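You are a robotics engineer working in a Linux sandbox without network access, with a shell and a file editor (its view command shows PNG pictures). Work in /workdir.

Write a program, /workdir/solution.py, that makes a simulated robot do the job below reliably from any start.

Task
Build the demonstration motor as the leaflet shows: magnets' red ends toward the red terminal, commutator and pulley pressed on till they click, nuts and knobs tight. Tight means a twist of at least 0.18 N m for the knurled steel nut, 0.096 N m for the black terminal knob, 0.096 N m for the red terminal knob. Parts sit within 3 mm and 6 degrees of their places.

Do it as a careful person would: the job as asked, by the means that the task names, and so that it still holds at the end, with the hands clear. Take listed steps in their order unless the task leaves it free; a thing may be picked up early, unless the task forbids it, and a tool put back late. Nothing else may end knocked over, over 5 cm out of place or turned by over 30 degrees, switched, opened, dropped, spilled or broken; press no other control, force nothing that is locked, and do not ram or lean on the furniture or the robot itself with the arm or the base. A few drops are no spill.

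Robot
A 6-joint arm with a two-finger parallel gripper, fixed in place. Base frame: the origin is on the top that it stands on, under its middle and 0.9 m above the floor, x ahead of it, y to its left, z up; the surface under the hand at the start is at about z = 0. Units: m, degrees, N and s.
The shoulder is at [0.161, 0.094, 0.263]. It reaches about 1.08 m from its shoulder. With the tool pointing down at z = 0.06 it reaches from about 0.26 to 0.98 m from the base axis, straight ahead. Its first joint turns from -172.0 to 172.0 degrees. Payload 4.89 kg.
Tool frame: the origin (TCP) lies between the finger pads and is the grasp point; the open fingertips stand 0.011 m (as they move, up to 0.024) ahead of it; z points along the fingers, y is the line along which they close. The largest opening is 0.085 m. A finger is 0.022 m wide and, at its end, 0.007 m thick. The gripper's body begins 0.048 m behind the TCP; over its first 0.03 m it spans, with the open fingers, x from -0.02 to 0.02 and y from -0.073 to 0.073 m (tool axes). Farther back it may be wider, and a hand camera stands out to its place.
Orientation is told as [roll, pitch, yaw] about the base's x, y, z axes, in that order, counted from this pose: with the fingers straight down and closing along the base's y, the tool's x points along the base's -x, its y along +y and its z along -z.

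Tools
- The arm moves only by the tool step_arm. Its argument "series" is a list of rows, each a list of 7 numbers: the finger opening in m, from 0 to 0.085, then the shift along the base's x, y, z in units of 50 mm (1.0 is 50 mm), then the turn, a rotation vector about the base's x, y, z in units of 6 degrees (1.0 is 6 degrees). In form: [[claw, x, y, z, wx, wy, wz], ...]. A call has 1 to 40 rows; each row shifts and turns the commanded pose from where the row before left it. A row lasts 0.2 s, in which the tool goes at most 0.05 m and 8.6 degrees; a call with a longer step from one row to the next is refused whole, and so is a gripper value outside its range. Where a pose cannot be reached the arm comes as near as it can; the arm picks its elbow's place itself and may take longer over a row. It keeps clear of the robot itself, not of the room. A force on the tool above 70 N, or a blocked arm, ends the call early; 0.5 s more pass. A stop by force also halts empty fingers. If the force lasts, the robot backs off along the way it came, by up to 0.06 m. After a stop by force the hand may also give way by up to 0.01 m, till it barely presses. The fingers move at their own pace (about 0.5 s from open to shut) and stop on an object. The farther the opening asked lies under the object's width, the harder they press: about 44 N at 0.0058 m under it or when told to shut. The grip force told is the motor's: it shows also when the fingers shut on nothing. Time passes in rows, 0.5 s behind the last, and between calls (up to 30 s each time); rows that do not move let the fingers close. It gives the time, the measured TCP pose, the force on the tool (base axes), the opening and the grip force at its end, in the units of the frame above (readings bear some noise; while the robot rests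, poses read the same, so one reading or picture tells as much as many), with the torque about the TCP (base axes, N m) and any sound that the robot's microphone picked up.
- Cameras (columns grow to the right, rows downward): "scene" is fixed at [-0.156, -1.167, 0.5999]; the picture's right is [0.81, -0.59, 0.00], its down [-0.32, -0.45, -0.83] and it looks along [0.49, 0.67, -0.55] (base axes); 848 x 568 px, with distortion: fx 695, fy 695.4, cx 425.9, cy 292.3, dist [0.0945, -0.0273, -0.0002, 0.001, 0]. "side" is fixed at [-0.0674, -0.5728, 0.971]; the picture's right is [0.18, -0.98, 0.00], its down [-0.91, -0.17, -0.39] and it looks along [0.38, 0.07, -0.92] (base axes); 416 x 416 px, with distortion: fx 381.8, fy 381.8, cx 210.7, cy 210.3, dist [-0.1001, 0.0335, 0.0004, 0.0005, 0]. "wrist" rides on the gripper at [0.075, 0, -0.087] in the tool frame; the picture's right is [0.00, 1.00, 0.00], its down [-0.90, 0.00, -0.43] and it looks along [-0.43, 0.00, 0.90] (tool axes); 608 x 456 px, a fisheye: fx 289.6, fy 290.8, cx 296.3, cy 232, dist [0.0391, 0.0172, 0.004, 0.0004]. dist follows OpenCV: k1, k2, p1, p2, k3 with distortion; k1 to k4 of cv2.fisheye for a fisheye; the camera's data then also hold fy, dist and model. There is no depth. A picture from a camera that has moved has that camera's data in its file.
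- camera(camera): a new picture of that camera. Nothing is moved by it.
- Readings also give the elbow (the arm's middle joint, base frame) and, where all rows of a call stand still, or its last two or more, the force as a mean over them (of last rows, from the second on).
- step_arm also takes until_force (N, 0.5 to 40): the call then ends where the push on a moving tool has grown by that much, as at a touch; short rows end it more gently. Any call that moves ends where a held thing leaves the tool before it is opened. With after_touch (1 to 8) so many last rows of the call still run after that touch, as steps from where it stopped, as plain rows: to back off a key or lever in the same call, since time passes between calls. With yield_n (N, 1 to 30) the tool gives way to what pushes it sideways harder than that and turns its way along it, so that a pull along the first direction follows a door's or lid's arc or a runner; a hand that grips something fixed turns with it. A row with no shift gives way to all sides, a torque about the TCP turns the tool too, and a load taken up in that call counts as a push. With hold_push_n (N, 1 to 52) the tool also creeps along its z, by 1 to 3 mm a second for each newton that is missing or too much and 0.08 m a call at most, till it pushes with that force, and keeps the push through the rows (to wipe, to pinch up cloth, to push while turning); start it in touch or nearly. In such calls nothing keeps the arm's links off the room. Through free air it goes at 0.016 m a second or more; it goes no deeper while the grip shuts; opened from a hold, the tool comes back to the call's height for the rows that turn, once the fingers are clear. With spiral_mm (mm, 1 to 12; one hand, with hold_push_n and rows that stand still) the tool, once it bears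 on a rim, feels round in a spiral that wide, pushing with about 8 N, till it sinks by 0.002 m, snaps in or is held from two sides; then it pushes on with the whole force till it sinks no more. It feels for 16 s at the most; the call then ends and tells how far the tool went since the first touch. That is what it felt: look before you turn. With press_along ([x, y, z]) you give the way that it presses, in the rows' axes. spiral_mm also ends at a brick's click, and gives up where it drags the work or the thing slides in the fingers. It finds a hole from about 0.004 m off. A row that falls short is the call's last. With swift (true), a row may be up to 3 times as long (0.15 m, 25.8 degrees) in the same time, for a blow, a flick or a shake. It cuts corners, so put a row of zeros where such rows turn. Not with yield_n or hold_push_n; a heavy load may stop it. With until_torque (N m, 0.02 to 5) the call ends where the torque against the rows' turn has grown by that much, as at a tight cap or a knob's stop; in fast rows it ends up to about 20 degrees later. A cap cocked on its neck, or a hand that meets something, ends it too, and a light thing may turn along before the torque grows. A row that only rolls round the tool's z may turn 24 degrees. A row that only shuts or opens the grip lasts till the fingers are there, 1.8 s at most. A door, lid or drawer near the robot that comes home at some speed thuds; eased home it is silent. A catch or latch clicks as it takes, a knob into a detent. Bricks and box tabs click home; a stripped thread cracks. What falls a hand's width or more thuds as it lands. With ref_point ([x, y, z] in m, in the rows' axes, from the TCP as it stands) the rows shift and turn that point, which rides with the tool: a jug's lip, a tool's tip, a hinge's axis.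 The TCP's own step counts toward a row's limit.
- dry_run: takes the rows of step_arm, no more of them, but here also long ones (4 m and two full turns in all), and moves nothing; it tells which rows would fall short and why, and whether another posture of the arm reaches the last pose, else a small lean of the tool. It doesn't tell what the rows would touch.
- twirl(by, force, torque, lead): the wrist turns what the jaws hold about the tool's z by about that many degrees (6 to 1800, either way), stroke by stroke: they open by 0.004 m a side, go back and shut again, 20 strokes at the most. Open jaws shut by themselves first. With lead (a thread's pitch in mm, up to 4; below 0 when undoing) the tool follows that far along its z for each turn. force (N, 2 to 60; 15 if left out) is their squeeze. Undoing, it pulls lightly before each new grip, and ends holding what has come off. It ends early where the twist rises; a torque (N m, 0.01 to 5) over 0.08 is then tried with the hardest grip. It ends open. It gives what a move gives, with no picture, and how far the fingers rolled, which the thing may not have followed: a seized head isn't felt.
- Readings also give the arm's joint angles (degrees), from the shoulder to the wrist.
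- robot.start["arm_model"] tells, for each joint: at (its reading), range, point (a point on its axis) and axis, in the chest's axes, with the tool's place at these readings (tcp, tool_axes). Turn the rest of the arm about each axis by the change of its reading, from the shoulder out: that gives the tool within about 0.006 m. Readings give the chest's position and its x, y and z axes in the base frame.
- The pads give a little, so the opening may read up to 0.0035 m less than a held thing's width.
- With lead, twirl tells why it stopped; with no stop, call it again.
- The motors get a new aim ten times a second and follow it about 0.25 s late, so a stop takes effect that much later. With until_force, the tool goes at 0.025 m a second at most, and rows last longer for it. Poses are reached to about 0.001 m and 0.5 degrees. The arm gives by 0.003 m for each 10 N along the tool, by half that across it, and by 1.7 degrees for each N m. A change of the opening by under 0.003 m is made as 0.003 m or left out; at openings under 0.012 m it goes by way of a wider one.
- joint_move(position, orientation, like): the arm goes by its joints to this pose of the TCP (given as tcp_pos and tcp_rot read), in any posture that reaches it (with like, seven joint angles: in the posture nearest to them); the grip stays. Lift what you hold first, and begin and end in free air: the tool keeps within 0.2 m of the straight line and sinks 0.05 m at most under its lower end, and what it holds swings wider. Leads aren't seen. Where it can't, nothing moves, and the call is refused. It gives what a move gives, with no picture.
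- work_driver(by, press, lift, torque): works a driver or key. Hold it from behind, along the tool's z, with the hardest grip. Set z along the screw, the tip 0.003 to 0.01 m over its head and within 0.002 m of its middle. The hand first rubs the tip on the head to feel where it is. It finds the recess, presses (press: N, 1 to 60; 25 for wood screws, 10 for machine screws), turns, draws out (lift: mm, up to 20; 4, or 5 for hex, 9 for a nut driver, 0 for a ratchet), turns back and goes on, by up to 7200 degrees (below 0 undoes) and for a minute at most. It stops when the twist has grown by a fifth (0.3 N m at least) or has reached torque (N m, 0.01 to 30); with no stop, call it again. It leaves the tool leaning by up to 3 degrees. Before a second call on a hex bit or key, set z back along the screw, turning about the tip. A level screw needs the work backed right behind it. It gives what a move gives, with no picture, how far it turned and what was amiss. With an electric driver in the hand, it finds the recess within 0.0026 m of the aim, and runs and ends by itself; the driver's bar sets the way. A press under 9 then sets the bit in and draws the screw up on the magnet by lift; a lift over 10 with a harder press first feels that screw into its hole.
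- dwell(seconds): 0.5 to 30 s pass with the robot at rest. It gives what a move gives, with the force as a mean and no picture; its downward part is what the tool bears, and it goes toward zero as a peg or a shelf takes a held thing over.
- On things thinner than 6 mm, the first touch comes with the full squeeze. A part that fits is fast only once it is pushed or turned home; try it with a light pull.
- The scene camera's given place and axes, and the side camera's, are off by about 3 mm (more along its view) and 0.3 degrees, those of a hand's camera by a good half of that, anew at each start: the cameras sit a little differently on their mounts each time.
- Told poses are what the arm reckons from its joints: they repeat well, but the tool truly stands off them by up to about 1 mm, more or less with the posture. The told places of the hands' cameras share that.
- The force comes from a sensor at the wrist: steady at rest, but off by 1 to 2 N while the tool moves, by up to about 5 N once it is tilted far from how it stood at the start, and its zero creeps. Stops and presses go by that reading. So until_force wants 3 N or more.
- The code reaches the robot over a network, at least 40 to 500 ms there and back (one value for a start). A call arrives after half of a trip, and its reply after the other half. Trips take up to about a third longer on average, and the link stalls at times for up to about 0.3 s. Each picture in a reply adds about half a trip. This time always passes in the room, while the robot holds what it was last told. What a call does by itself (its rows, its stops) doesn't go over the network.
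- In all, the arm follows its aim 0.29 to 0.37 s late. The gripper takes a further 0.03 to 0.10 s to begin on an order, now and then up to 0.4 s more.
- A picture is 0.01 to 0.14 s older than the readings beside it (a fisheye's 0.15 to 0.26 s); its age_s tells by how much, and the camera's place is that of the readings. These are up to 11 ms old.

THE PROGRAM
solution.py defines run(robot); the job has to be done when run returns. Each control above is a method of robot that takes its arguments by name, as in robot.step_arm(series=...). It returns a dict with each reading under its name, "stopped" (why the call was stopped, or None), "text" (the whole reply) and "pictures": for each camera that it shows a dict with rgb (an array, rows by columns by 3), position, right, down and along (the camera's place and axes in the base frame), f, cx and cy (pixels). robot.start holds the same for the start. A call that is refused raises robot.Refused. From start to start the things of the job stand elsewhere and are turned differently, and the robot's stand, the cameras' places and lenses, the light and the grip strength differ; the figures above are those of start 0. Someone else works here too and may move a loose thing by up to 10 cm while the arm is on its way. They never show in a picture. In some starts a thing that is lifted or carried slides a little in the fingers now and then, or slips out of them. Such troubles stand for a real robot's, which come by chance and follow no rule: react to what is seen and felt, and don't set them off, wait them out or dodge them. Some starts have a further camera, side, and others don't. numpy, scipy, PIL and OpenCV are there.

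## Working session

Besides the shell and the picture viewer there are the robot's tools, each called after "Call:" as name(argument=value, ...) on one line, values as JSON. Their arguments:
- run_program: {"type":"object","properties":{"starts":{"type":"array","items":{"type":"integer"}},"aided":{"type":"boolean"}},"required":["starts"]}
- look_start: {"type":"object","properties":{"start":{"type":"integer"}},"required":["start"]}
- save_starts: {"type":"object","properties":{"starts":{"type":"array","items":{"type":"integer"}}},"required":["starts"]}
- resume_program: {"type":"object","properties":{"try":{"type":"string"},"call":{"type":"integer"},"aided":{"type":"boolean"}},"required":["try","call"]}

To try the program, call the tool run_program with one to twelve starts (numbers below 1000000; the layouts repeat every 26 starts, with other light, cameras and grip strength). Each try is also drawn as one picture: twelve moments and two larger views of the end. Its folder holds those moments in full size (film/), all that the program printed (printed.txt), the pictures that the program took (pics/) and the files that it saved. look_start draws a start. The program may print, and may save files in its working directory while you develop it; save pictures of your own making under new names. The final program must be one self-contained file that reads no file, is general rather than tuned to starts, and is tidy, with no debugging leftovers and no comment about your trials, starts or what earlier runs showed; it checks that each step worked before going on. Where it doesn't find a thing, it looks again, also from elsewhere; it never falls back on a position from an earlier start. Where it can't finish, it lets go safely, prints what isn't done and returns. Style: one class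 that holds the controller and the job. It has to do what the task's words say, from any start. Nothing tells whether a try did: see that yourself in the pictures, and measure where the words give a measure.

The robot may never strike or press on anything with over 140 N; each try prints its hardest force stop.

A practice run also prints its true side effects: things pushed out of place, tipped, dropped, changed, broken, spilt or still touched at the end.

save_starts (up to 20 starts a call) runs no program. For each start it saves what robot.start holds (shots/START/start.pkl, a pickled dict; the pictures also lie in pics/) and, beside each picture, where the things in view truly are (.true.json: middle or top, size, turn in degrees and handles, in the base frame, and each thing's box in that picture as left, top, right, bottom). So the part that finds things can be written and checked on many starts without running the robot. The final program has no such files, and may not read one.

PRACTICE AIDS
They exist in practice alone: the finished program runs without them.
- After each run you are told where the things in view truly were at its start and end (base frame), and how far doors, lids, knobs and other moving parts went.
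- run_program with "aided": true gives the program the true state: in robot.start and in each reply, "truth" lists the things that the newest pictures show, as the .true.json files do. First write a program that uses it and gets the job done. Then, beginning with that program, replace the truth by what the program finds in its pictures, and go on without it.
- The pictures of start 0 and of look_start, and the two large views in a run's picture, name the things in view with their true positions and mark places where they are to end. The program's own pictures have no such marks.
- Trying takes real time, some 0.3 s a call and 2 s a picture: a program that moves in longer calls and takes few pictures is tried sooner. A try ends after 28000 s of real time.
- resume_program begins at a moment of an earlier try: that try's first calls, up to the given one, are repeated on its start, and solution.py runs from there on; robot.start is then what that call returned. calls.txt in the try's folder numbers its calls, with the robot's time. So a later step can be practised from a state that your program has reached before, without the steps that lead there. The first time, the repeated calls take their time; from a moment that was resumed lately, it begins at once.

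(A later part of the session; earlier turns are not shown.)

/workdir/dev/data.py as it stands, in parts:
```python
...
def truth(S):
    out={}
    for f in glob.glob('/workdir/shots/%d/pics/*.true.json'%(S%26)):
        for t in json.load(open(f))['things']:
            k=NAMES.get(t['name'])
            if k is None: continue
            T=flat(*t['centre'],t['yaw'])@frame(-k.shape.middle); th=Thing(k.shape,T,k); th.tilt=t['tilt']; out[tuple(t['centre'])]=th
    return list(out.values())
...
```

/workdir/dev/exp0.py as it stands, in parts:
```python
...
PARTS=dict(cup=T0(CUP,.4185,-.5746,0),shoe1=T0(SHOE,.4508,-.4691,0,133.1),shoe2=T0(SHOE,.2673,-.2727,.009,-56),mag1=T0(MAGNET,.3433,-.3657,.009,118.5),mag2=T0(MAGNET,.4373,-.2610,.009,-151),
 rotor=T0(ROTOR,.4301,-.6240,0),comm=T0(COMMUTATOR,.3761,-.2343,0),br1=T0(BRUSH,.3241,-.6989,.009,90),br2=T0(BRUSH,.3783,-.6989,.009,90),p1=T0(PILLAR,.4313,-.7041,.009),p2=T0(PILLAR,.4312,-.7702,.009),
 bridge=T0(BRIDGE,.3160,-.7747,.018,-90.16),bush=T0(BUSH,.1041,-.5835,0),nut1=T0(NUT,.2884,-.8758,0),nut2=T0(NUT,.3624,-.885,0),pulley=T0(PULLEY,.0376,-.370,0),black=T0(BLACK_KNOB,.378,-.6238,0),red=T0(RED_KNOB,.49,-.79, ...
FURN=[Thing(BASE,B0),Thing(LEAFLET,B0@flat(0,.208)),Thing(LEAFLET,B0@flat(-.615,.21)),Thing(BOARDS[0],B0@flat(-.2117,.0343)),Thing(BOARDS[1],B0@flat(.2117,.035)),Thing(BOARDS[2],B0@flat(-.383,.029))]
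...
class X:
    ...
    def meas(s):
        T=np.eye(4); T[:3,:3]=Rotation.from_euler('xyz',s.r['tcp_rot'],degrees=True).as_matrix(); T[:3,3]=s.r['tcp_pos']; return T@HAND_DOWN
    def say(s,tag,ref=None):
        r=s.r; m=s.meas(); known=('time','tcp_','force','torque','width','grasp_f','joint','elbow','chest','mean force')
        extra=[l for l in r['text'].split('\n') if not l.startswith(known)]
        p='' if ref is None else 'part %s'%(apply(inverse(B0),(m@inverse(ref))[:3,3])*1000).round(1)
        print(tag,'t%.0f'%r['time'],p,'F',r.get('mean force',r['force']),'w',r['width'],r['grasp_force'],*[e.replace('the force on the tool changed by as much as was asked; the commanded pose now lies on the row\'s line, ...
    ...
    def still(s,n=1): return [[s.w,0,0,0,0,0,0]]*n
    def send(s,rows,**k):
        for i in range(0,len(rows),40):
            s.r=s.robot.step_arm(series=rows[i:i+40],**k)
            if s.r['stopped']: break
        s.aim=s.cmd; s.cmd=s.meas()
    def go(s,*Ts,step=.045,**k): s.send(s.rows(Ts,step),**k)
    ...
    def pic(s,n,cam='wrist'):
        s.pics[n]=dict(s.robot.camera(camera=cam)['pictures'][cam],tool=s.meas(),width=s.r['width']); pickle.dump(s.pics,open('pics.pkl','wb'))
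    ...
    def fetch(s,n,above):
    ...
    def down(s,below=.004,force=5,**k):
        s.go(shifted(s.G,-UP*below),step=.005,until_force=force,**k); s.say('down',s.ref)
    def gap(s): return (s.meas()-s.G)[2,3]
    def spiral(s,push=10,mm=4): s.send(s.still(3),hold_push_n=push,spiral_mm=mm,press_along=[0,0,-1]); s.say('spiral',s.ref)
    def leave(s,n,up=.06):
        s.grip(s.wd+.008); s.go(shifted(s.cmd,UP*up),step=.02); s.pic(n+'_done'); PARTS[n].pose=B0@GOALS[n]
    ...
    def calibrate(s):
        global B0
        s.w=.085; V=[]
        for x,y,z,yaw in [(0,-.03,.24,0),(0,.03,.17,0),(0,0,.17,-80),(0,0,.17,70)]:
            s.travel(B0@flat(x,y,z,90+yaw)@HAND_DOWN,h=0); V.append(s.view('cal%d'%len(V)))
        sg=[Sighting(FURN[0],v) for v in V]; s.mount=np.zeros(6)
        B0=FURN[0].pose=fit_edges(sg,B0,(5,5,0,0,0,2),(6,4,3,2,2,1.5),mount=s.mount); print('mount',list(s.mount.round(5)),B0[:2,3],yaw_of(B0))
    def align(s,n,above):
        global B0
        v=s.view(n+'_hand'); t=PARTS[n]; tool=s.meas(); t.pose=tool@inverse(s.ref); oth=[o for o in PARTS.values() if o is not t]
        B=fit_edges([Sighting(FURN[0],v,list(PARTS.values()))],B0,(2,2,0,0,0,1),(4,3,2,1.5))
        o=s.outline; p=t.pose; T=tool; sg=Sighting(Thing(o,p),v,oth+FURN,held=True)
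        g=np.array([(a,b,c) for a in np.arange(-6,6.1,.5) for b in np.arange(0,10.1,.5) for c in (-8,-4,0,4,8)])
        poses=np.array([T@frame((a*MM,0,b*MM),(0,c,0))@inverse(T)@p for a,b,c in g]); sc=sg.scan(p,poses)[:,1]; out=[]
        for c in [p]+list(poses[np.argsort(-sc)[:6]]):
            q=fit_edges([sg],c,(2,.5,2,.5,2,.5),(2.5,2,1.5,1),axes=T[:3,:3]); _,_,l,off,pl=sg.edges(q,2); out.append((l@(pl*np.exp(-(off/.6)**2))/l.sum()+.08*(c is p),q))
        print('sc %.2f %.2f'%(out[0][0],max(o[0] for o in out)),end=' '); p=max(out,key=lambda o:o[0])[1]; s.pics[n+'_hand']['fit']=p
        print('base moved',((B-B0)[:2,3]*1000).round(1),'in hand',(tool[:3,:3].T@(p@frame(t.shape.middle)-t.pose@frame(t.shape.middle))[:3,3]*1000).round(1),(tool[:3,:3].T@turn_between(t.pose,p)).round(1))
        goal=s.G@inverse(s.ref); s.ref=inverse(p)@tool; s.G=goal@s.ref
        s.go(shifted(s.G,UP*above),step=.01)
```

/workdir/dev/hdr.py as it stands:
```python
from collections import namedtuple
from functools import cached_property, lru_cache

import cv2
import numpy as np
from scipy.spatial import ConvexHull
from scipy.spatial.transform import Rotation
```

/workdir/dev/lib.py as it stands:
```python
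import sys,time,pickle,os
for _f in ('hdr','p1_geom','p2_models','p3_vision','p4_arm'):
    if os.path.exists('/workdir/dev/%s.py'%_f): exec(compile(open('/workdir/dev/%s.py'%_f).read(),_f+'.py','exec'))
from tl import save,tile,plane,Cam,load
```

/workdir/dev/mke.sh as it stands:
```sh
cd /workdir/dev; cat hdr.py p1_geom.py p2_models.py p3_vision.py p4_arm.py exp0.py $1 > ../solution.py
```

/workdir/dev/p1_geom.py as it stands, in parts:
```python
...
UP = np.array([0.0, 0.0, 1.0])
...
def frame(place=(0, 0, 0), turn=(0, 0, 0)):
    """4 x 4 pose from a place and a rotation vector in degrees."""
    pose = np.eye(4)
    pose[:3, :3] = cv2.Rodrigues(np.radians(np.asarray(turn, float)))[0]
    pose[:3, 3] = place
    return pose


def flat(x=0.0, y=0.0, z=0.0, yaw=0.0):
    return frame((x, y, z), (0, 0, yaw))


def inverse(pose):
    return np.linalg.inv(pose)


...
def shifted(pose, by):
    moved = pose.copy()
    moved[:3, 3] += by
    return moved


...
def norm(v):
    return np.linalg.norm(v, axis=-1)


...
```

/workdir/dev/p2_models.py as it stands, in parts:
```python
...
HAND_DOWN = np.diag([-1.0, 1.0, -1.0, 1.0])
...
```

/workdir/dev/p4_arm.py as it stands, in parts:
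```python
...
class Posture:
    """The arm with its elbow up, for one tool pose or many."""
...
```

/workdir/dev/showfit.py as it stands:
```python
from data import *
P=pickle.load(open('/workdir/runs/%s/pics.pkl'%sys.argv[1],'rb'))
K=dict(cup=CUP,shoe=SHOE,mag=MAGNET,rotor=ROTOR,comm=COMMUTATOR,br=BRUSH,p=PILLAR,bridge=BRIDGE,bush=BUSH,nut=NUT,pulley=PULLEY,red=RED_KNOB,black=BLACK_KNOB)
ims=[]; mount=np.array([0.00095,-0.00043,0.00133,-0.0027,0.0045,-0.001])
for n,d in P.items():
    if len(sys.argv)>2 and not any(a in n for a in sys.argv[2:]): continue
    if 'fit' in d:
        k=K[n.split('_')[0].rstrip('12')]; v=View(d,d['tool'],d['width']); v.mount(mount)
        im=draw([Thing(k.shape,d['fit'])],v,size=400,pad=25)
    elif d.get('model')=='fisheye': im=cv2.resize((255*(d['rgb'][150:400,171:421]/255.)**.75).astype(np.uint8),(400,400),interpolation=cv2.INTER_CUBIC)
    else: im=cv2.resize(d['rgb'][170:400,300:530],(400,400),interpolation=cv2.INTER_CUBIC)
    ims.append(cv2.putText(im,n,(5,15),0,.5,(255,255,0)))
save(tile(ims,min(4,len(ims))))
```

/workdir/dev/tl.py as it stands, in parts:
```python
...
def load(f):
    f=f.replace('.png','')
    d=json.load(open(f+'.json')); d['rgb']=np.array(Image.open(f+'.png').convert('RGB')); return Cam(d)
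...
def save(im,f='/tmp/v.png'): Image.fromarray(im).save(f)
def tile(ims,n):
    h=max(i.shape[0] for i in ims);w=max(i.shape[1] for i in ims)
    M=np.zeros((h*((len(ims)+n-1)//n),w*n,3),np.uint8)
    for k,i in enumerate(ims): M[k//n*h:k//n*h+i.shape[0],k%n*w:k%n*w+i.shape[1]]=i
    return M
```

Call:
resume_program(try="015_start0", call=89)

```text
start 0: the program ran to its end; ended at 571 s after 152 calls; force stops 0; side effects: motor nut0 is still touched; picture: runs/019_start0/film.png
truly, at the start (base frame, m): bearing cup middle [0.419, -0.575, 0.01], turned 103.0 degrees; wound rotor middle [0.431, -0.624, 0.059], turned 177.0 degrees; pole shoe middle [0.451, -0.469, 0.023], turned 133.0 degrees; bar magnet middle [0.438, -0.261, 0.017], turned -151.0 degrees; brush holder middle [0.379, -0.718, 0.043], turned 90.0 degrees; bridge pillar middle [0.432, -0.704, 0.048], turned -90.0 degrees; pole shoe middle [0.268, -0.273, 0.032], turned -56.0 degrees; bar magnet middle [0.344, -0.366, 0.017], turned 119.0 degrees; brush holder middle [0.325, -0.718, 0.043], turned 90.0 degrees; bridge pillar middle [0.432, -0.77, 0.048], turned -90.0 degrees; bearing bridge middle [0.317, -0.775, 0.022], turned -90.0 degrees; flanged bush middle [0.105, -0.584, 0.009], turned -44.0 degrees; copper commutator middle [0.377, -0.234, 0.008], turned -118.0 degrees; knurled steel nut middle [0.289, -0.876, 0.007], turned -49.0 degrees; black terminal knob middle [0.379, -0.624, 0.009], turned -27.0 degrees; knurled steel nut middle [0.363, -0.885, 0.007], turned -80.0 degrees
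truly, at the end (base frame, m): bearing cup middle [0.279, -0.526, 0.03], turned 91.0 degrees; wound rotor middle [0.279, -0.526, 0.083], turned 169.0 degrees; pole shoe middle [0.28, -0.556, 0.043], turned -89.0 degrees; bar magnet middle [0.278, -0.451, 0.046], turned -89.0 degrees; brush holder middle [0.321, -0.672, 0.012], turned 89.0 degrees; bridge pillar middle [0.331, -0.525, 0.059], turned -90.0 degrees; pole shoe middle [0.278, -0.497, 0.043], turned 92.0 degrees; bar magnet middle [0.28, -0.601, 0.046], turned -89.0 degrees; brush holder middle [0.31, -0.551, 0.054], turned -40.0 degrees; bridge pillar middle [0.227, -0.527, 0.059], turned -100.0 degrees; bearing bridge middle [0.279, -0.526, 0.102], turned -89.0 degrees; flanged bush middle [0.312, -0.524, 0.114], turned -113.0 degrees; copper commutator middle [0.279, -0.526, 0.08], turned -172.0 degrees; knurled steel nut middle [0.331, -0.526, 0.118], turned 95.0 degrees; black terminal knob middle [0.379, -0.624, 0.009], turned -27.0 degrees; knurled steel nut middle [0.363, -0.885, 0.007], turned -80.0 degrees
: it sank and bears again, or is held from two sides; the commanded pose is now the measured one
== bridge [3.0, 3.0, 0.011, 0.0]
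pre [0.2 0.5]
grip 0.0235
sc 0.93 0.93 base moved [-1.3 -1.4] in hand [ 0.1  0.1 -0. ] [0.1 0.  0. ]
hover t430 part [  0.9   0.1 152.7] F [-0.7, 0.3, -1.0] w 0.0235 43.7
down t432 part [  0.5  -0.1 121.9] F [-0.5, -0.7, -0.6] w 0.0235 43.6 stopped in row 9: touch
spiral t440 part [  0.9  -1.9 105.8] F [-0.49, -1.4, 5.27] w 0.024 43.7 the tool went since the first touch: [-0.0019, -0.0005, -0.0161] stopped in row 3: it sank and bears again, or is held from two sides; the commanded pose is now the measured one
spiral t448 part [ 1.  -2.2 97.4] F [-0.1, -0.24, 6.82] w 0.0235 44.1 the tool went since the first touch: [-0.0007, -0.0001, -0.0085] stopped in row 3: it sank and bears again, or is held from two sides; the commanded pose is now the measured one
== bush [3.0, 2.0, 0.005, 0.0]
pre [ 0.1 -0.1]
grip 0.0196
LOST t464  F [-0.2, -0.2, -1.0] w 0.0 35.5 heard: thud stopped in row 9: the held thing left the tool; the commanded pose is now the measured one
pre [ 0.6 -0.7]
grip 0.0196
sc 0.94 0.94 base moved [-1.4 -1.4] in hand [-0.1  0.2  0.4] [-0.  -0.1 -0. ]
hover t480 part [  0.5  -0.  150.8] F [0.1, -0.1, -0.8] w 0.0196 43.8
down t482 part [  0.6  -0.2 141.5] F [-0.2, -0.5, 0.1] w 0.0196 43.5 stopped in row 4: touch
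spiral t500 part [  0.1  -0.8 141.3] F [-0.01, -0.36, 6.88] w 0.0196 43.5 the tool went since the first touch: [-0.0007, 0.0009, -0.0001]
spiral t517 part [ -0.8  -1.7 141.3] F [-0.04, -0.42, 6.98] w 0.0196 43.7 the tool went since the first touch: [-0.0009, 0.0008, 0.0]
== nut1 [3.0, 3.0, 0.007, 0.0]
pre [0.3 0.2]
grip 0.0249
sc 0.87 0.87 base moved [-1.5 -1.4] in hand [-0.3 -0.1 -0. ] [-0. -0. -0.]
hover t541 part [  0.4  51.5 130.1] F [0.3, -0.6, -1.1] w 0.0249 43.5
down t543 part [  0.1  51.5 121.9] F [-1.7, -0.6, -0.2] w 0.0249 43.7 stopped in row 4: touch
twirl t564 part [  0.3  51.1 122.4] F [0.31, -0.4, 0.0] w 0.0 35.1 fingers rolled: 230.0 strokes: 2 stopped: the grip shut on nothing
[-0.9, -0.2, -49.7] -25.6 [0.09, 0.0, -0.01]
twirl t567 part [  0.3  51.1 122.4] F [-0.18, -0.56, -0.53] w 0.0 35.9 fingers rolled: 0.0 strokes: 0 stopped: the jaws are shut, and hold nothing
[-0.9, -0.2, -49.7] -25.6 [0.04, 0.02, -0.02]
twirl t570 part [  0.3  51.1 122.4] F [-0.2, -0.55, -0.48] w 0.0 35.3 fingers rolled: 0.0 strokes: 0 stopped: the jaws are shut, and hold nothing
[-0.9, -0.2, -49.7] -25.6 [0.06, -0.03, -0.02]
```

```bash
cd /workdir/dev; head -36 ../runs/019_start0/printed.txt | cut -c1-330;  python showfit.py 019_start0 comm_done br1_h br1_d br2_h br2_d bush_ha bush_d nut1_h tw0 scene
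```

```text
== comm [1.0, 2.0, 0.003, 23.0]
pre [-0.2  0.5]
grip 0.0216
sc 0.88 0.88 base moved [-0.3  0.6] in hand [0.4 0.1 0.3] [-0.   0.1  0. ]
hover t214 part [  0.5   0.1 149.7] F [-1.4, 0.7, -0.3] w 0.0211 43.9
down t218 part [ 0.8  0.4 73. ] F [-1.7, 1.1, 1.4] w 0.0211 44.5 stopped in row 17: touch
press t221 part [ 1.5  0.5 69.6] F [-2.97, 3.59, 23.09] w 0.0211 43.7 heard: snap
['stopped', 'text', 'time', 'tcp_pos', 'tcp_rot', 'force', 'mean force', 'torque', 'width', 'grasp_force', 'joint angles', 'elbow', "joints allow a turn about the tool's z of", 'chest position', 'chest axes', 'heard', 'pictures']
== br1 [3.0, 0.0, 0.003, 0.0]
pre [-0.1  0.5]
grip 0.0161
sc 0.64 0.64 base moved [-0.3  0. ] in hand [ 1.4 -0.5 -0.4] [-0.   0.6  0.7]
hover t247 part [37.4 44.  39.5] F [0.2, -0.5, -0.4] w 0.0161 43.7
down t248 part [37.4 44.1 30.8] F [0.2, -0.3, 1.0] w 0.0161 44.1 stopped in row 4: touch
spiral t265 part [36.8 44.5 20.2] F [1.21, -0.73, 6.82] w 0.0161 43.7 the tool went since the first touch: [-0.0003, 0.0005, -0.0102] stopped in row 3: it sank and bears again, or is held from two sides; the commanded pose is now the measured one
== br2 [3.0, 0.0, 0.003, 0.0]
pre [-0.2  0.5]
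grip 0.0161
LOST t283  F [0.0, -0.3, -0.5] w 0.0 35.2 heard: thud stopped in row 12: the held thing left the tool; the commanded pose is now the measured one
pre [-0.1  1.7]
grip 0.0
sc 0.35 0.44 base moved [-0.1  0. ] in hand [ 3.2 -0.   4.9] [0.  7.6 0. ]
hover t306 part [-37.6 -44.6  39.8] F [-0.5, 0.9, -1.1] w 0.0 35.5
down t309 part [-37.9 -44.7  12.1] F [-0.1, 0.6, -0.5] w 0.0 35.7
== p1 [3.0, 2.0, 0.011, 0.0]
pre [-0.2  0.3]
grip 0.0152
sc 0.84 0.84 base moved [-2.  -1.7] in hand [-0.2 -0.  -0.7] [-0.   0.1 -0. ]
hover t335 part [  0.7  52.8 129.8] F [-0.4, -0.4, -0.2] w 0.0152 44.0
down t336 part [  0.3  52.7 120.9] F [-0.3, 0.0, 0.8] w 0.0152 44.4 stopped in row 4: touch
spiral t348 part [ 0.9 49.7 40.9] F [-0.08, -0.01, 1.7] w 0.0152 44.2 the tool went since the first touch: [-0.0027, 0.0001, -0.0799]
spiral t367 part [-0.8 49.3 18.9] F [-0.19, -0.03, 6.14] w 0.0152 43.7 the tool went since the first touch: [0.0003, 0.0002, -0.0001]
== p2 [3.0, 2.0, 0.011, 0.0]
pre [-0.5  0.7]
grip 0.0161
sc 0.86 0.86 base moved [-1.6 -1. ] in hand [ 0.3  0.2 -0.2] [ 0.   0.1 -0. ]
```

View /tmp/v.png

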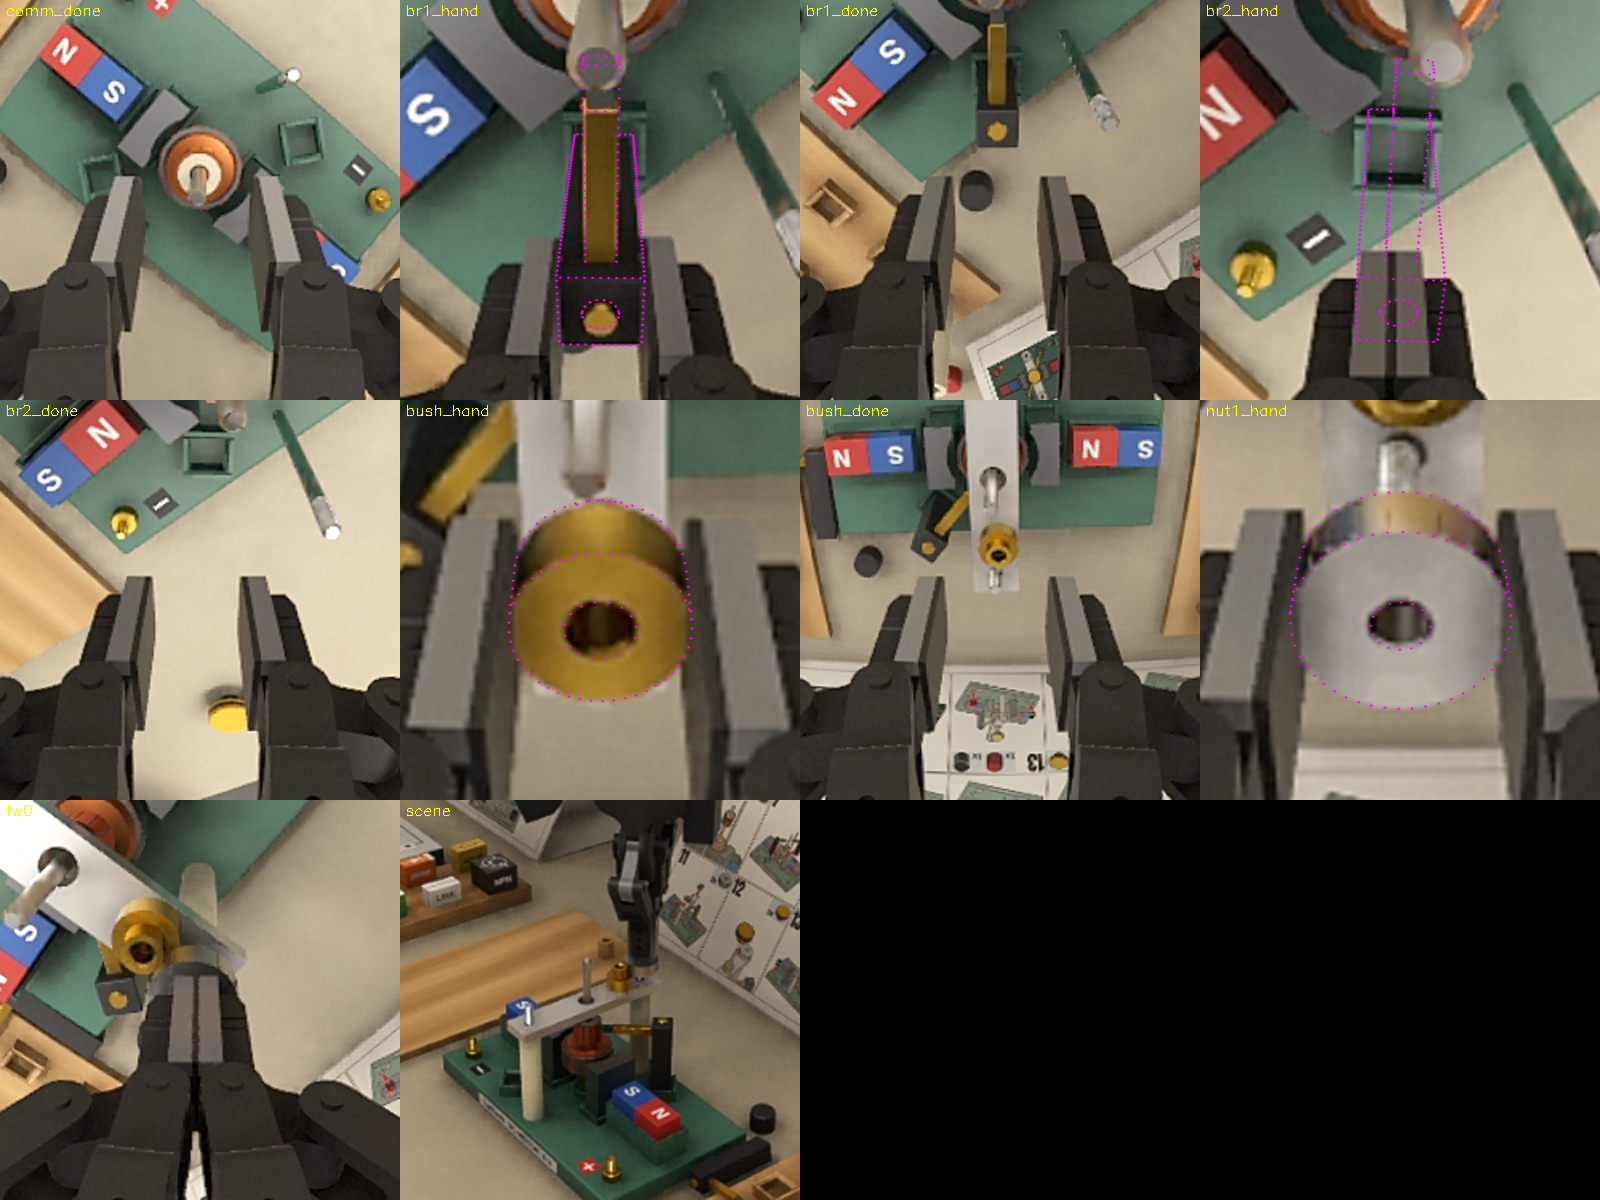

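```bash
cd /workdir/dev; python - <<'EOF'
s=open('exp0.py').read()
s=s.replace("goal=s.G@inverse(s.ref); s.ref","goal=B@inverse(B0)@s.G@inverse(s.ref)\n        for o in PARTS.values():\n            if norm(o.pose[:2,3]-B0[:2,3])<.11: o.pose=B@inverse(B0)@o.pose\n        B0=FURN[0].pose=B; s.ref")
open('exp0.py','w').write(s)
EOF
cat > e8.py <<'EOF'
B0=FURN[0].pose=flat(.2785,-.526,0,-89.2)
def tw(x,**k):
    x.r=x.robot.twirl(**k); x.cmd=x.meas(); x.say('twirl',x.ref); print('   ',x.r['tcp_rot'],x.r['joint angles'][-1],x.r['torque'])
def run(robot):
    x=X(robot,['cup','shoe1','shoe2','mag1','mag2','rotor','comm','br1','p1','p2','bridge','nut1']); PARTS['br2'].pose=frame((.321,-.672,.008),(90,0,0)); PARTS['bush'].pose=flat(.312,-.524,.106)
    x.w=0; x.go(shifted(x.cmd,UP*.06))
    x.fetch('nut2',.024); x.down(.004)
    if x.gap()>.008: x.spiral(8,3)
    for k in range(3): tw(x,by=720,lead=1.0,force=15,torque=0.22); x.pic('tw%d'%k)
    x.w=x.r['width']; x.go(shifted(x.cmd,UP*.06)); x.pic('nut2_done')
    x.fetch('black',.022); x.down(.004)
    if x.gap()>.008: x.spiral(8,3)
    for k in range(3): tw(x,by=720,lead=.7,force=15,torque=0.12); x.pic('kw%d'%k)
    x.w=x.r['width']; x.go(shifted(x.cmd,UP*.06)); x.pic('black_done')
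    x.pic('scene','scene')
EOF
sh mke.sh e8.py; tail -1 ../runs/019_start0/calls.txt
```

```text
241 570.6 s camera
```

Call:
resume_program(try="019_start0", call=241)

```text
start 0: the program ran to its end; ended at 822 s after 44 calls; force stops 6, the hardest at 100 N; side effects: none; picture: runs/020_start0/film.png
truly, at the start (base frame, m): bearing cup middle [0.419, -0.575, 0.01], turned 103.0 degrees; wound rotor middle [0.431, -0.624, 0.059], turned 177.0 degrees; pole shoe middle [0.451, -0.469, 0.023], turned 133.0 degrees; bar magnet middle [0.438, -0.261, 0.017], turned -151.0 degrees; brush holder middle [0.379, -0.718, 0.043], turned 90.0 degrees; bridge pillar middle [0.432, -0.704, 0.048], turned -90.0 degrees; pole shoe middle [0.268, -0.273, 0.032], turned -56.0 degrees; bar magnet middle [0.344, -0.366, 0.017], turned 119.0 degrees; brush holder middle [0.325, -0.718, 0.043], turned 90.0 degrees; bridge pillar middle [0.432, -0.77, 0.048], turned -90.0 degrees; bearing bridge middle [0.317, -0.775, 0.022], turned -90.0 degrees; flanged bush middle [0.105, -0.584, 0.009], turned -44.0 degrees; copper commutator middle [0.377, -0.234, 0.008], turned -118.0 degrees; knurled steel nut middle [0.289, -0.876, 0.007], turned -49.0 degrees; black terminal knob middle [0.379, -0.624, 0.009], turned -27.0 degrees; knurled steel nut middle [0.363, -0.885, 0.007], turned -80.0 degrees
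truly, at the end (base frame, m): bearing cup middle [0.286, -0.524, 0.03], turned 88.0 degrees; wound rotor middle [0.286, -0.524, 0.083], turned 162.0 degrees; pole shoe middle [0.284, -0.554, 0.043], turned -92.0 degrees; bar magnet middle [0.288, -0.449, 0.046], turned -92.0 degrees; brush holder middle [0.38, -0.783, 0.017], turned 15.0 degrees; bridge pillar middle [0.418, -0.783, 0.048], turned -98.0 degrees; pole shoe middle [0.287, -0.494, 0.043], turned 89.0 degrees; bar magnet middle [0.283, -0.598, 0.046], turned -92.0 degrees; brush holder middle [0.308, -0.79, 0.024], turned 80.0 degrees; bridge pillar middle [0.406, -0.849, 0.048], turned -98.0 degrees; bearing bridge middle [0.3, -0.825, 0.022], turned -95.0 degrees; flanged bush middle [0.105, -0.584, 0.009], turned -44.0 degrees; copper commutator middle [0.286, -0.524, 0.08], turned -177.0 degrees; knurled steel nut middle [0.289, -0.876, 0.007], turned -49.0 degrees; black terminal knob middle [0.249, -0.394, 0.01], turned 5.0 degrees; knurled steel nut middle [0.366, -0.855, 0.018], turned 33.0 degrees
== nut2 [3.0, 3.0, 0.005, 8.0]
pre [-3.5 -2.7]
grip 0.0255
sc 0.87 0.87 base moved [ 2.2 -0.9] in hand [-0.4 -0.2 -0.2] [0. 0. 0.]
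hover t599 part [338.6  69.9 115.6] F [0.2, -1.7, -0.7] w 0.0 36.0 heard: thud stops so far: 6, the hardest at 100 N stopped in row 3: the held thing left the tool; the commanded pose is now the measured one
down t616 part [  9.  -51.3 101.5] F [-0.1, -1.7, -0.4] w 0.0 35.2 stops so far: 6, the hardest at 100 N stopped in row 33: touch
twirl t618 part [  9.  -51.2 101.5] F [0.2, -1.32, -0.56] w 0.0 35.7 stops so far: 6, the hardest at 100 N fingers rolled: 0.0 strokes: 0 stopped: the jaws are shut, and hold nothing
    [0.3, -8.0, -19.5] -70.4 [0.16, 0.07, 0.01]
twirl t621 part [  9.  -51.2 101.5] F [0.22, -1.36, -0.56] w 0.0 35.5 stops so far: 6, the hardest at 100 N fingers rolled: 0.0 strokes: 0 stopped: the jaws are shut, and hold nothing
    [0.3, -8.0, -19.5] -70.4 [0.17, 0.04, 0.02]
twirl t624 part [  9.  -51.2 101.5] F [0.22, -1.36, -0.53] w 0.0 35.1 stops so far: 6, the hardest at 100 N fingers rolled: 0.0 strokes: 0 stopped: the jaws are shut, and hold nothing
    [0.3, -8.0, -19.5] -70.4 [0.19, 0.0, 0.02]
== black [3.0, 2.0, 0.007, 0.0]
pre [-0.   0.1]
grip 0.0196
sc 0.82 0.82 base moved [0.9 0.7] in hand [-0.1 -0.5  0.3] [ 0. -0.  0.]
hover t645 part [-95.9 -48.2  49.2] F [0.4, 0.0, -0.5] w 0.0196 43.1 stops so far: 6, the hardest at 100 N
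down t647 part [-95.8 -48.1  38.8] F [0.2, -0.3, 0.0] w 0.0196 44.0 stops so far: 6, the hardest at 100 N stopped in row 5: touch
spiral t653 part [-93.9 -51.2  27.5] F [-0.29, 0.7, 5.71] w 0.0196 43.9 the tool went since the first touch: [-0.0032, -0.0018, -0.0109] stops so far: 6, the hardest at 100 N stopped in row 3: it sank and bears again, or is held from two sides; the commanded pose is now the measured one
twirl t682 part [-99.3 -39.3  26.3] F [0.53, -0.13, -0.23] w 0.0055 42.7 stops so far: 6, the hardest at 100 N fingers rolled: 241.0 strokes: 3 stopped: the grip shut on nothing
    [0.9, 0.5, -63.4] -20.8 [0.03, 0.15, -0.02]
twirl t751 part [-99.5 -40.1  25.5] F [0.52, 0.0, -0.76] w 0.0128 0.0 stops so far: 6, the hardest at 100 N fingers rolled: 671.0 strokes: 8 stopped: the twist at the wrist rose to the torque asked for
    [-0.2, -0.2, 125.8] 150.2 [0.02, 0.11, -0.02]
twirl t819 part [-101.   -39.1   25.6] F [0.02, -0.47, -1.39] w 0.0128 0.1 stops so far: 6, the hardest at 100 N fingers rolled: 498.0 strokes: 7
    [0.2, 0.1, -79.5] -4.4 [0.05, 0.02, -0.04]
```

```bash
cd /workdir/dev; cat > e9.py <<'EOF'
def tw(x,**k):
    x.r=x.robot.twirl(**k); x.cmd=x.meas(); x.say('twirl',x.ref); print('   ',x.r['tcp_rot'],x.r['joint angles'][-1],x.r['torque'])
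def run(robot):
    x=X(robot); x.calibrate()
    x.fetch('black',.022); x.down(.004); x.pic('k0')
    if x.gap()>.0085: x.spiral(8,3)
    print(x.r['tcp_rot'],x.r['joint angles'][-1],x.r["joints allow a turn about the tool's z of"])
    for k in range(3): tw(x,by=720,lead=.7,force=15,torque=0.12); x.pic('kw%d'%k)
    x.w=x.r['width']; x.go(shifted(x.cmd,UP*.06)); x.pic('black_done')
    x.fetch('cup',.015); x.down(.004)
    if x.gap()>.003: x.spiral()
    x.leave('cup'); x.fetch('rotor',.025); x.down(.004)
    if x.gap()>.003: x.spiral()
    x.leave('rotor'); x.fetch('pulley',.02); x.down(.01); x.pic('pu0')
    x.send(x.still(10),hold_push_n=8,press_along=[0,0,-1],spiral_mm=3); x.say('press',x.ref)
    x.send(x.still(10),hold_push_n=28,press_along=[0,0,-1]); x.say('press',x.ref); x.pic('pu1'); x.leave('pulley')
    x.pic('scene','scene')
EOF
sh mke.sh e9.py
```

```text
(no output)
```

Call:
run_program(starts=[0])

```text
start 0: the program ran to its end; ended at 290 s after 84 calls; force stops 0; side effects: none; picture: runs/021_start0/film.png
truly, at the start (base frame, m): bearing cup middle [0.419, -0.575, 0.01], turned 103.0 degrees; wound rotor middle [0.431, -0.624, 0.059], turned 177.0 degrees; pole shoe middle [0.451, -0.469, 0.023], turned 133.0 degrees; bar magnet middle [0.438, -0.261, 0.017], turned -151.0 degrees; brush holder middle [0.379, -0.718, 0.043], turned 90.0 degrees; bridge pillar middle [0.432, -0.704, 0.048], turned -90.0 degrees; pole shoe middle [0.268, -0.273, 0.032], turned -56.0 degrees; bar magnet middle [0.344, -0.366, 0.017], turned 119.0 degrees; brush holder middle [0.325, -0.718, 0.043], turned 90.0 degrees; bridge pillar middle [0.432, -0.77, 0.048], turned -90.0 degrees; bearing bridge middle [0.317, -0.775, 0.022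], turned -90.0 degrees; flanged bush middle [0.105, -0.584, 0.009], turned -44.0 degrees; copper commutator middle [0.377, -0.234, 0.008], turned -118.0 degrees; knurled steel nut middle [0.289, -0.876, 0.007], turned -49.0 degrees; black terminal knob middle [0.379, -0.624, 0.009], turned -27.0 degrees; knurled steel nut middle [0.363, -0.885, 0.007], turned -80.0 degrees
truly, at the end (base frame, m): bearing cup middle [0.282, -0.525, 0.03], turned 91.0 degrees; wound rotor middle [0.282, -0.525, 0.083], turned 167.0 degrees; pole shoe middle [0.451, -0.469, 0.023], turned 133.0 degrees; bar magnet middle [0.438, -0.261, 0.017], turned -151.0 degrees; brush holder middle [0.379, -0.718, 0.043], turned 90.0 degrees; bridge pillar middle [0.432, -0.704, 0.048], turned -90.0 degrees; pole shoe middle [0.268, -0.273, 0.032], turned -56.0 degrees; bar magnet middle [0.344, -0.366, 0.017], turned 119.0 degrees; brush holder middle [0.325, -0.718, 0.043], turned 90.0 degrees; bridge pillar middle [0.432, -0.77, 0.048], turned -90.0 degrees; bearing bridge middle [0.317, -0.775, 0.022], turned -90.0 degrees; flanged bush middle [0.105, -0.584, 0.009], turned -44.0 degrees; copper commutator middle [0.377, -0.234, 0.008], turned -118.0 degrees; knurled steel nut middle [0.289, -0.876, 0.007], turned -49.0 degrees; black terminal knob middle [0.235, -0.429, 0.037], turned -27.0 degrees; knurled steel nut middle [0.363, -0.885, 0.007], turned -80.0 degrees
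mount [np.float64(0.00099), np.float64(-0.00034), np.float64(0.00146), np.float64(-0.00182), np.float64(0.00447), np.float64(-0.00149)] [ 0.2809766  -0.52466386] -89.92047885813159
== black [2.0, 2.0, 0.007, 0.0]
pre [-0.2 -0.2]
grip 0.02
sc 0.96 0.96 base moved [0.4 0.2] in hand [-0.2 -0.1 -0.1] [-0.   0.2  0. ]
hover t40 part [-95.9 -47.8  50.2] F [-0.3, -0.1, -0.1] w 0.02 43.6
down t42 part [-96.1 -48.3  34.2] F [-0.1, 0.2, 0.8] w 0.02 43.6 stopped in row 6: touch
[0.3, -0.3, 20.3] -105.2 [280.0, -70.0]
twirl t82 part [-95.2 -46.5  31.5] F [0.02, 0.2, 0.03] w 0.0308 0.1 fingers rolled: 720.0 strokes: 5
    [-0.5, 0.6, -159.9] 74.9 [-0.08, 0.0, -0.01]
twirl t131 part [-95.3 -46.6  29. ] F [0.34, 0.5, -0.48] w 0.0308 0.0 fingers rolled: 720.0 strokes: 5
    [-0.2, 0.8, -160.2] 75.1 [-0.03, 0.06, -0.02]
twirl t187 part [-96.4 -45.8  26.9] F [-0.12, 0.18, 0.16] w 0.0297 0.1 fingers rolled: 668.0 strokes: 6 stopped: the twist at the wrist rose to the torque asked for
    [1.0, 0.9, -87.6] 2.3 [-0.01, -0.02, -0.01]
== cup [2.0, 3.0, 0.005, 0.0]
pre [0.3 0.3]
grip 0.0176
sc 0.84 0.84 base moved [-0.2  0.3] in hand [-0.7  0.3  0.5] [ 0.  -1.5  0. ]
hover t211 part [-0.7 -0.2 34.8] F [-0.5, -0.4, -0.5] w 0.0176 43.6
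down t213 part [ 0.1  0.2 24.1] F [-0.2, 1.7, -0.3] w 0.0176 44.1 stopped in row 4: touch
spiral t221 part [-1.2  1.  19.7] F [0.01, 0.79, 6.84] w 0.0176 43.6 the tool went since the first touch: [0.0007, 0.0016, -0.0042] stopped in row 3: it sank and bears again, or is held from two sides; the commanded pose is now the measured one
== rotor [3.0, 3.0, 0.011, 0.0]
pre [0.3 0.5]
grip 0.0059
sc 0.71 0.71 base moved [ 0.1 -0.3] in hand [0.1 0.1 0.2] [-0.1 -0.   0. ]
hover t243 part [-0.5 -0.2 48.7] F [-0.1, -0.3, -2.3] w 0.0059 43.1
down t246 part [ 0.2  0.  23.9] F [0.1, -0.1, -2.7] w 0.0059 43.2 stopped in row 6: touch
== pulley [3.0, 3.0, 0.011, 0.0]
pre [0.4 2.5]
grip 0.0
sc 0.45 0.45 base moved [-0.1 -0.2] in hand [-0.2 -0.3 -0. ] [-0. -0. -0.]
hover t266 part [  0.1   1.6 149.9] F [0.2, -0.6, -0.5] w 0.0 34.6
down t269 part [  0.3  -1.6 120.3] F [-0.3, -0.3, 0.0] w 0.0 34.0
press t282 part [ 0.5 -1.3 40.4] F [0.09, -0.54, -0.19] w 0.0 34.0
press t285 part [  0.2  -1.3 -20. ] F [0.04, -0.47, -0.39] w 0.0 34.2
```

```bash
cd /workdir/dev; python showfit.py 021_start0 k0 kw black_d pulley_p pulley_g pu0 pu1; grep -c . ../runs/021_start0/printed.txt; python - <<'EOF'
import pickle
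P=pickle.load(open('/workdir/runs/021_start0/pics.pkl','rb'))
for n in ('pulley_pre','pulley_grip','pulley_hand','pu1'): print(P[n]['tool'].round(3)[:3,3],P[n]['tool'][:3,2].round(2))
EOF
```

```text
35
[ 0.083 -0.399  0.22 ] [-0.   -0.01 -1.  ]
[ 0.082 -0.398  0.219] [-0.   -0.01 -1.  ]
[ 0.335 -0.529  0.369] [ 0.   -0.01 -1.  ]
[ 0.334 -0.529  0.199] [-0.   -0.01 -1.  ]
```

View /tmp/v.png

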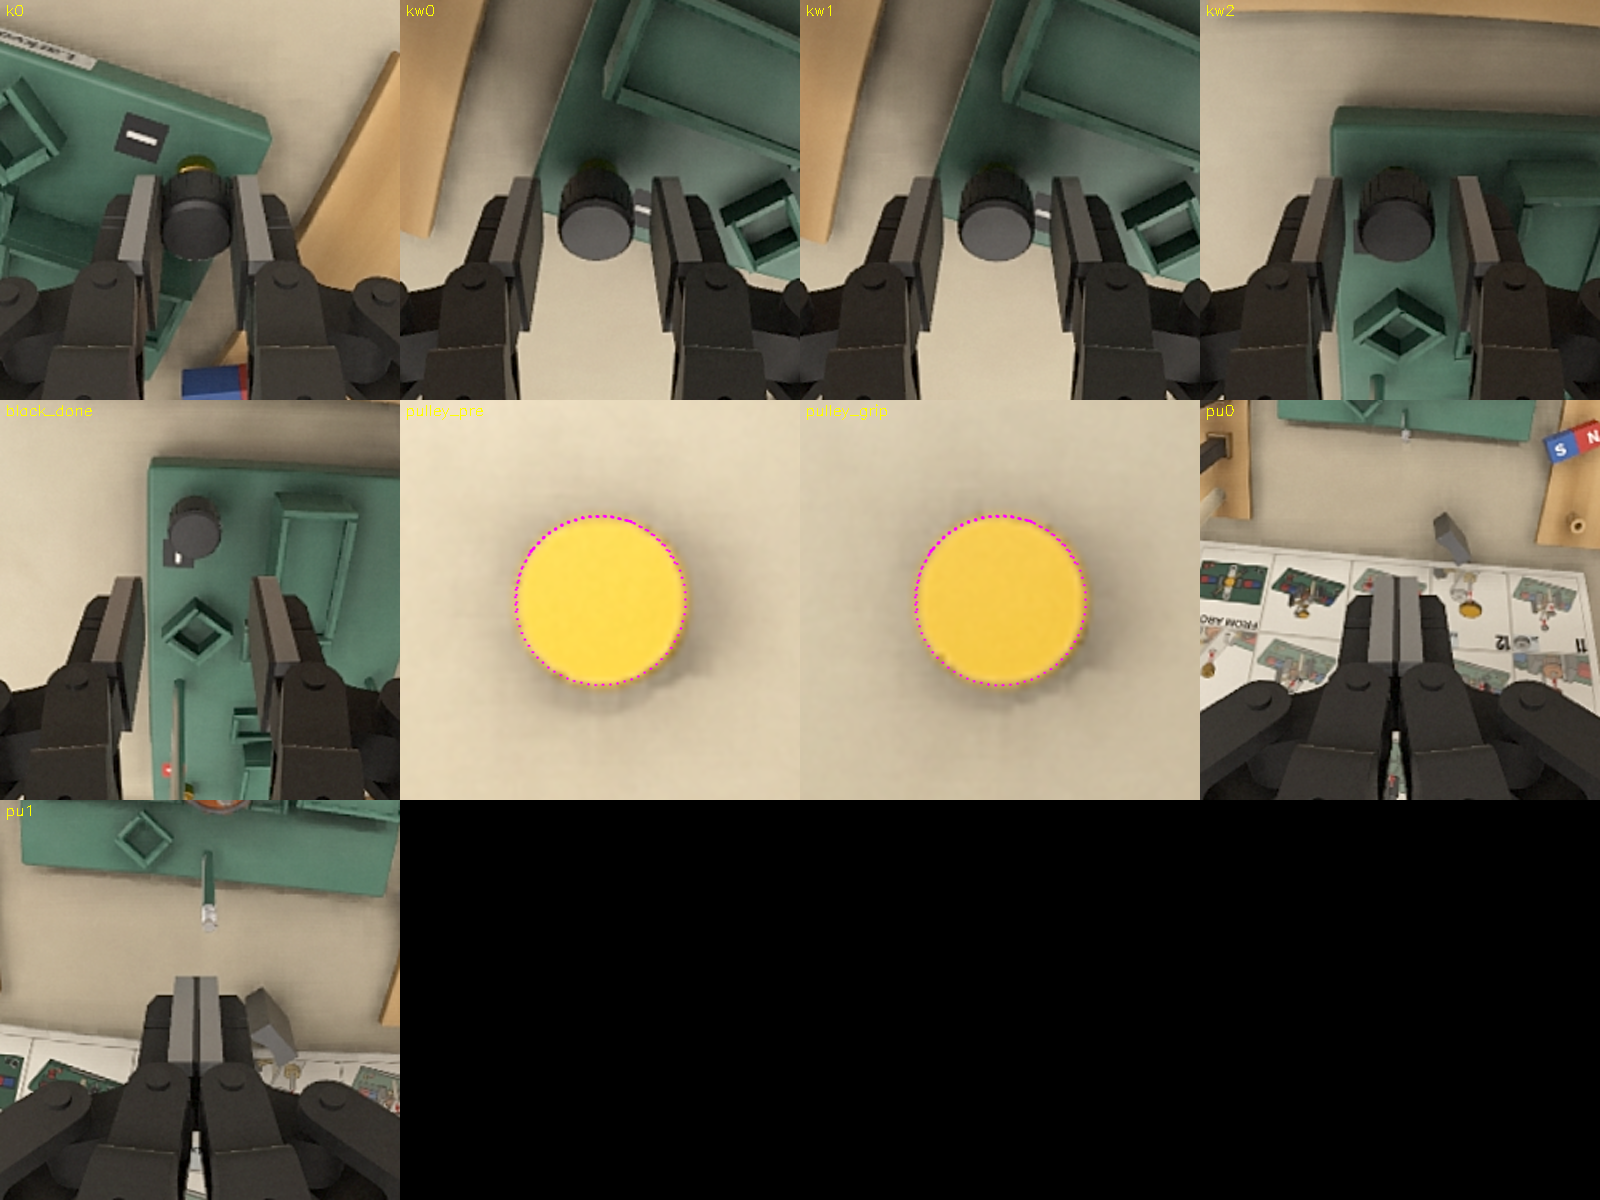

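```bash
cd /workdir/dev; cat > t.py <<'EOF'
from data import *
for S in range(26):
    st=pickle.load(open('/workdir/shots/%d/start.pkl'%S,'rb')); th=truth(S)
    T=np.array([flat(*t.middle)@HAND_DOWN for t in th]); P=Posture(T); r=norm(T[:,:2,3]-[.06,0])
    print(S,st['tcp_pos'],st['tcp_rot'],st['joint angles'][0],'swing %.0f..%.0f r %.2f..%.2f'%(P.swing.min(),P.swing.max(),r.min(),r.max()),st['pictures']['scene']['position'].round(2) if hasattr(st['pictures']['scene']['position'],'round') else st['pictures']['scene']['position'],'side' in st['pictures'])
ims=[cv2.resize(pickle.load(open('/workdir/shots/%d/start.pkl'%S,'rb'))['pictures']['scene']['rgb'],None,fx=.62,fy=.62,interpolation=cv2.INTER_AREA) for S in (1,2,3,4,5,6,8,10,12)]
save(tile(ims,3))
EOF
python t.py
```

```text
0 [0.4311, -0.2038, 0.2676] [0.0, 0.0, 0.0] -47.2 swing -99..-52 r 0.34..0.94 [-0.16 -1.17  0.6 ] True
1 [0.0851, -0.5059, 0.3247] [0.0, 0.0, 0.0] -102.5 swing -109..-55 r 0.39..0.93 [-0.27 -1.4   1.05] True
2 [-0.0599, 0.4929, 0.309] [0.0, 0.0, 0.0] 88.3 swing 41..95 r 0.45..0.97 [1.05 0.66 0.74] True
3 [0.4958, -0.4007, 0.3227] [0.0, 0.0, 0.0] -55.7 swing -79..-8 r 0.20..0.83 [ 0.93 -0.84  0.68] True
4 [0.4761, -0.2784, 0.3478] [0.0, 0.0, 0.0] -49.3 swing -111..-61 r 0.42..0.98 [-0.25 -0.18  0.85] True
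5 [0.4766, -0.1956, 0.2681] [0.0, 0.0, 0.0] -42.0 swing -111..-62 r 0.39..0.90 [-0.07 -1.26  0.68] True
6 [0.4482, 0.0301, 0.2526] [0.0, -0.1, 0.0] -15.7 swing -69..-27 r 0.40..1.01 [-0.04 -0.3   0.82] True
7 [0.5164, -0.2308, 0.3188] [-0.1, 0.0, 0.0] -41.9 swing -112..-73 r 0.31..0.95 [-0.23 -1.2   0.77] True
8 [0.1982, -0.5692, 0.2508] [0.0, 0.0, 0.0] -89.6 swing -59..-4 r 0.45..1.00 [ 1.01 -1.16  0.68] True
9 [0.3288, -0.3499, 0.2784] [0.0, 0.0, 0.0] -70.2 swing -104..-48 r 0.42..0.97 [-0.3  -1.48  0.91] True
10 [0.5057, -0.068, 0.3442] [0.0, 0.0, 0.0] -26.0 swing -59..2 r 0.30..0.83 [ 0.84 -0.76  0.86] True
11 [0.302, -0.5715, 0.3256] [0.0, 0.0, 0.0] -79.5 swing -68..9 r 0.38..0.94 [ 0.69 -0.89  0.95] True
12 [-0.0996, -0.7692, 0.2916] [0.0, 0.0, -0.1] -111.5 swing -113..-52 r 0.37..0.92 [-0.13 -1.1   0.86] True
13 [-0.1378, -0.7635, 0.3074] [0.0, 0.0, 0.0] -114.3 swing -103..-40 r 0.35..0.86 [-0.13 -1.14  0.83] True
14 [0.4245, 0.0832, 0.2851] [0.2, 0.1, -0.1] -8.3 swing -58..-1 r 0.34..0.98 [ 0.8  -1.02  0.64] True
15 [0.5134, -0.2783, 0.335] [0.0, 0.1, 0.0] -46.1 swing -57..-25 r 0.37..1.02 [ 0.74 -1.13  0.72] True
16 [0.4861, -0.4188, 0.2946] [0.0, 0.0, 0.0] -57.5 swing -99..-49 r 0.43..0.93 [-0.07 -0.1   0.81] True
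17 [0.4511, -0.2419, 0.2642] [0.1, 0.0, 0.0] -48.7 swing -119..-54 r 0.44..0.98 [0.02 0.17 0.6 ] True
18 [-0.0132, -0.5601, 0.331] [0.0, 0.0, 0.0] -111.2 swing -108..-53 r 0.35..0.99 [-0.12 -1.12  0.93] True
19 [0.3921, -0.454, 0.3371] [0.0, 0.0, 0.1] -67.6 swing -63..-4 r 0.32..1.03 [ 0.84 -0.98  0.88] True
20 [0.3074, -0.3493, 0.286] [0.0, 0.0, 0.1] -72.9 swing -62..-17 r 0.40..0.96 [ 0.79 -0.79  0.85] True
21 [0.2051, -0.528, 0.3191] [0.0, 0.0, 0.0] -88.8 swing -114..-53 r 0.31..0.96 [-0.07 -1.29  0.66] True
22 [0.6175, 0.0486, 0.3382] [0.0, 0.0, 0.0] -8.9 swing -75..-6 r 0.40..0.98 [ 0.9  -0.92  0.89] True
23 [0.0415, -0.5716, 0.2884] [0.0, 0.0, -0.1] -105.4 swing -107..-64 r 0.41..0.93 [-0.25 -1.05  0.86] True
24 [0.5333, -0.2707, 0.2598] [0.0, 0.0, 0.0] -44.0 swing -74..-8 r 0.44..1.04 [ 0.88 -1.01  0.9 ] True
25 [0.0959, -0.4282, 0.2479] [0.0, 0.0, -0.1] -103.4 swing -116..-55 r 0.39..0.99 [-0.24 -1.22  0.84] True
```

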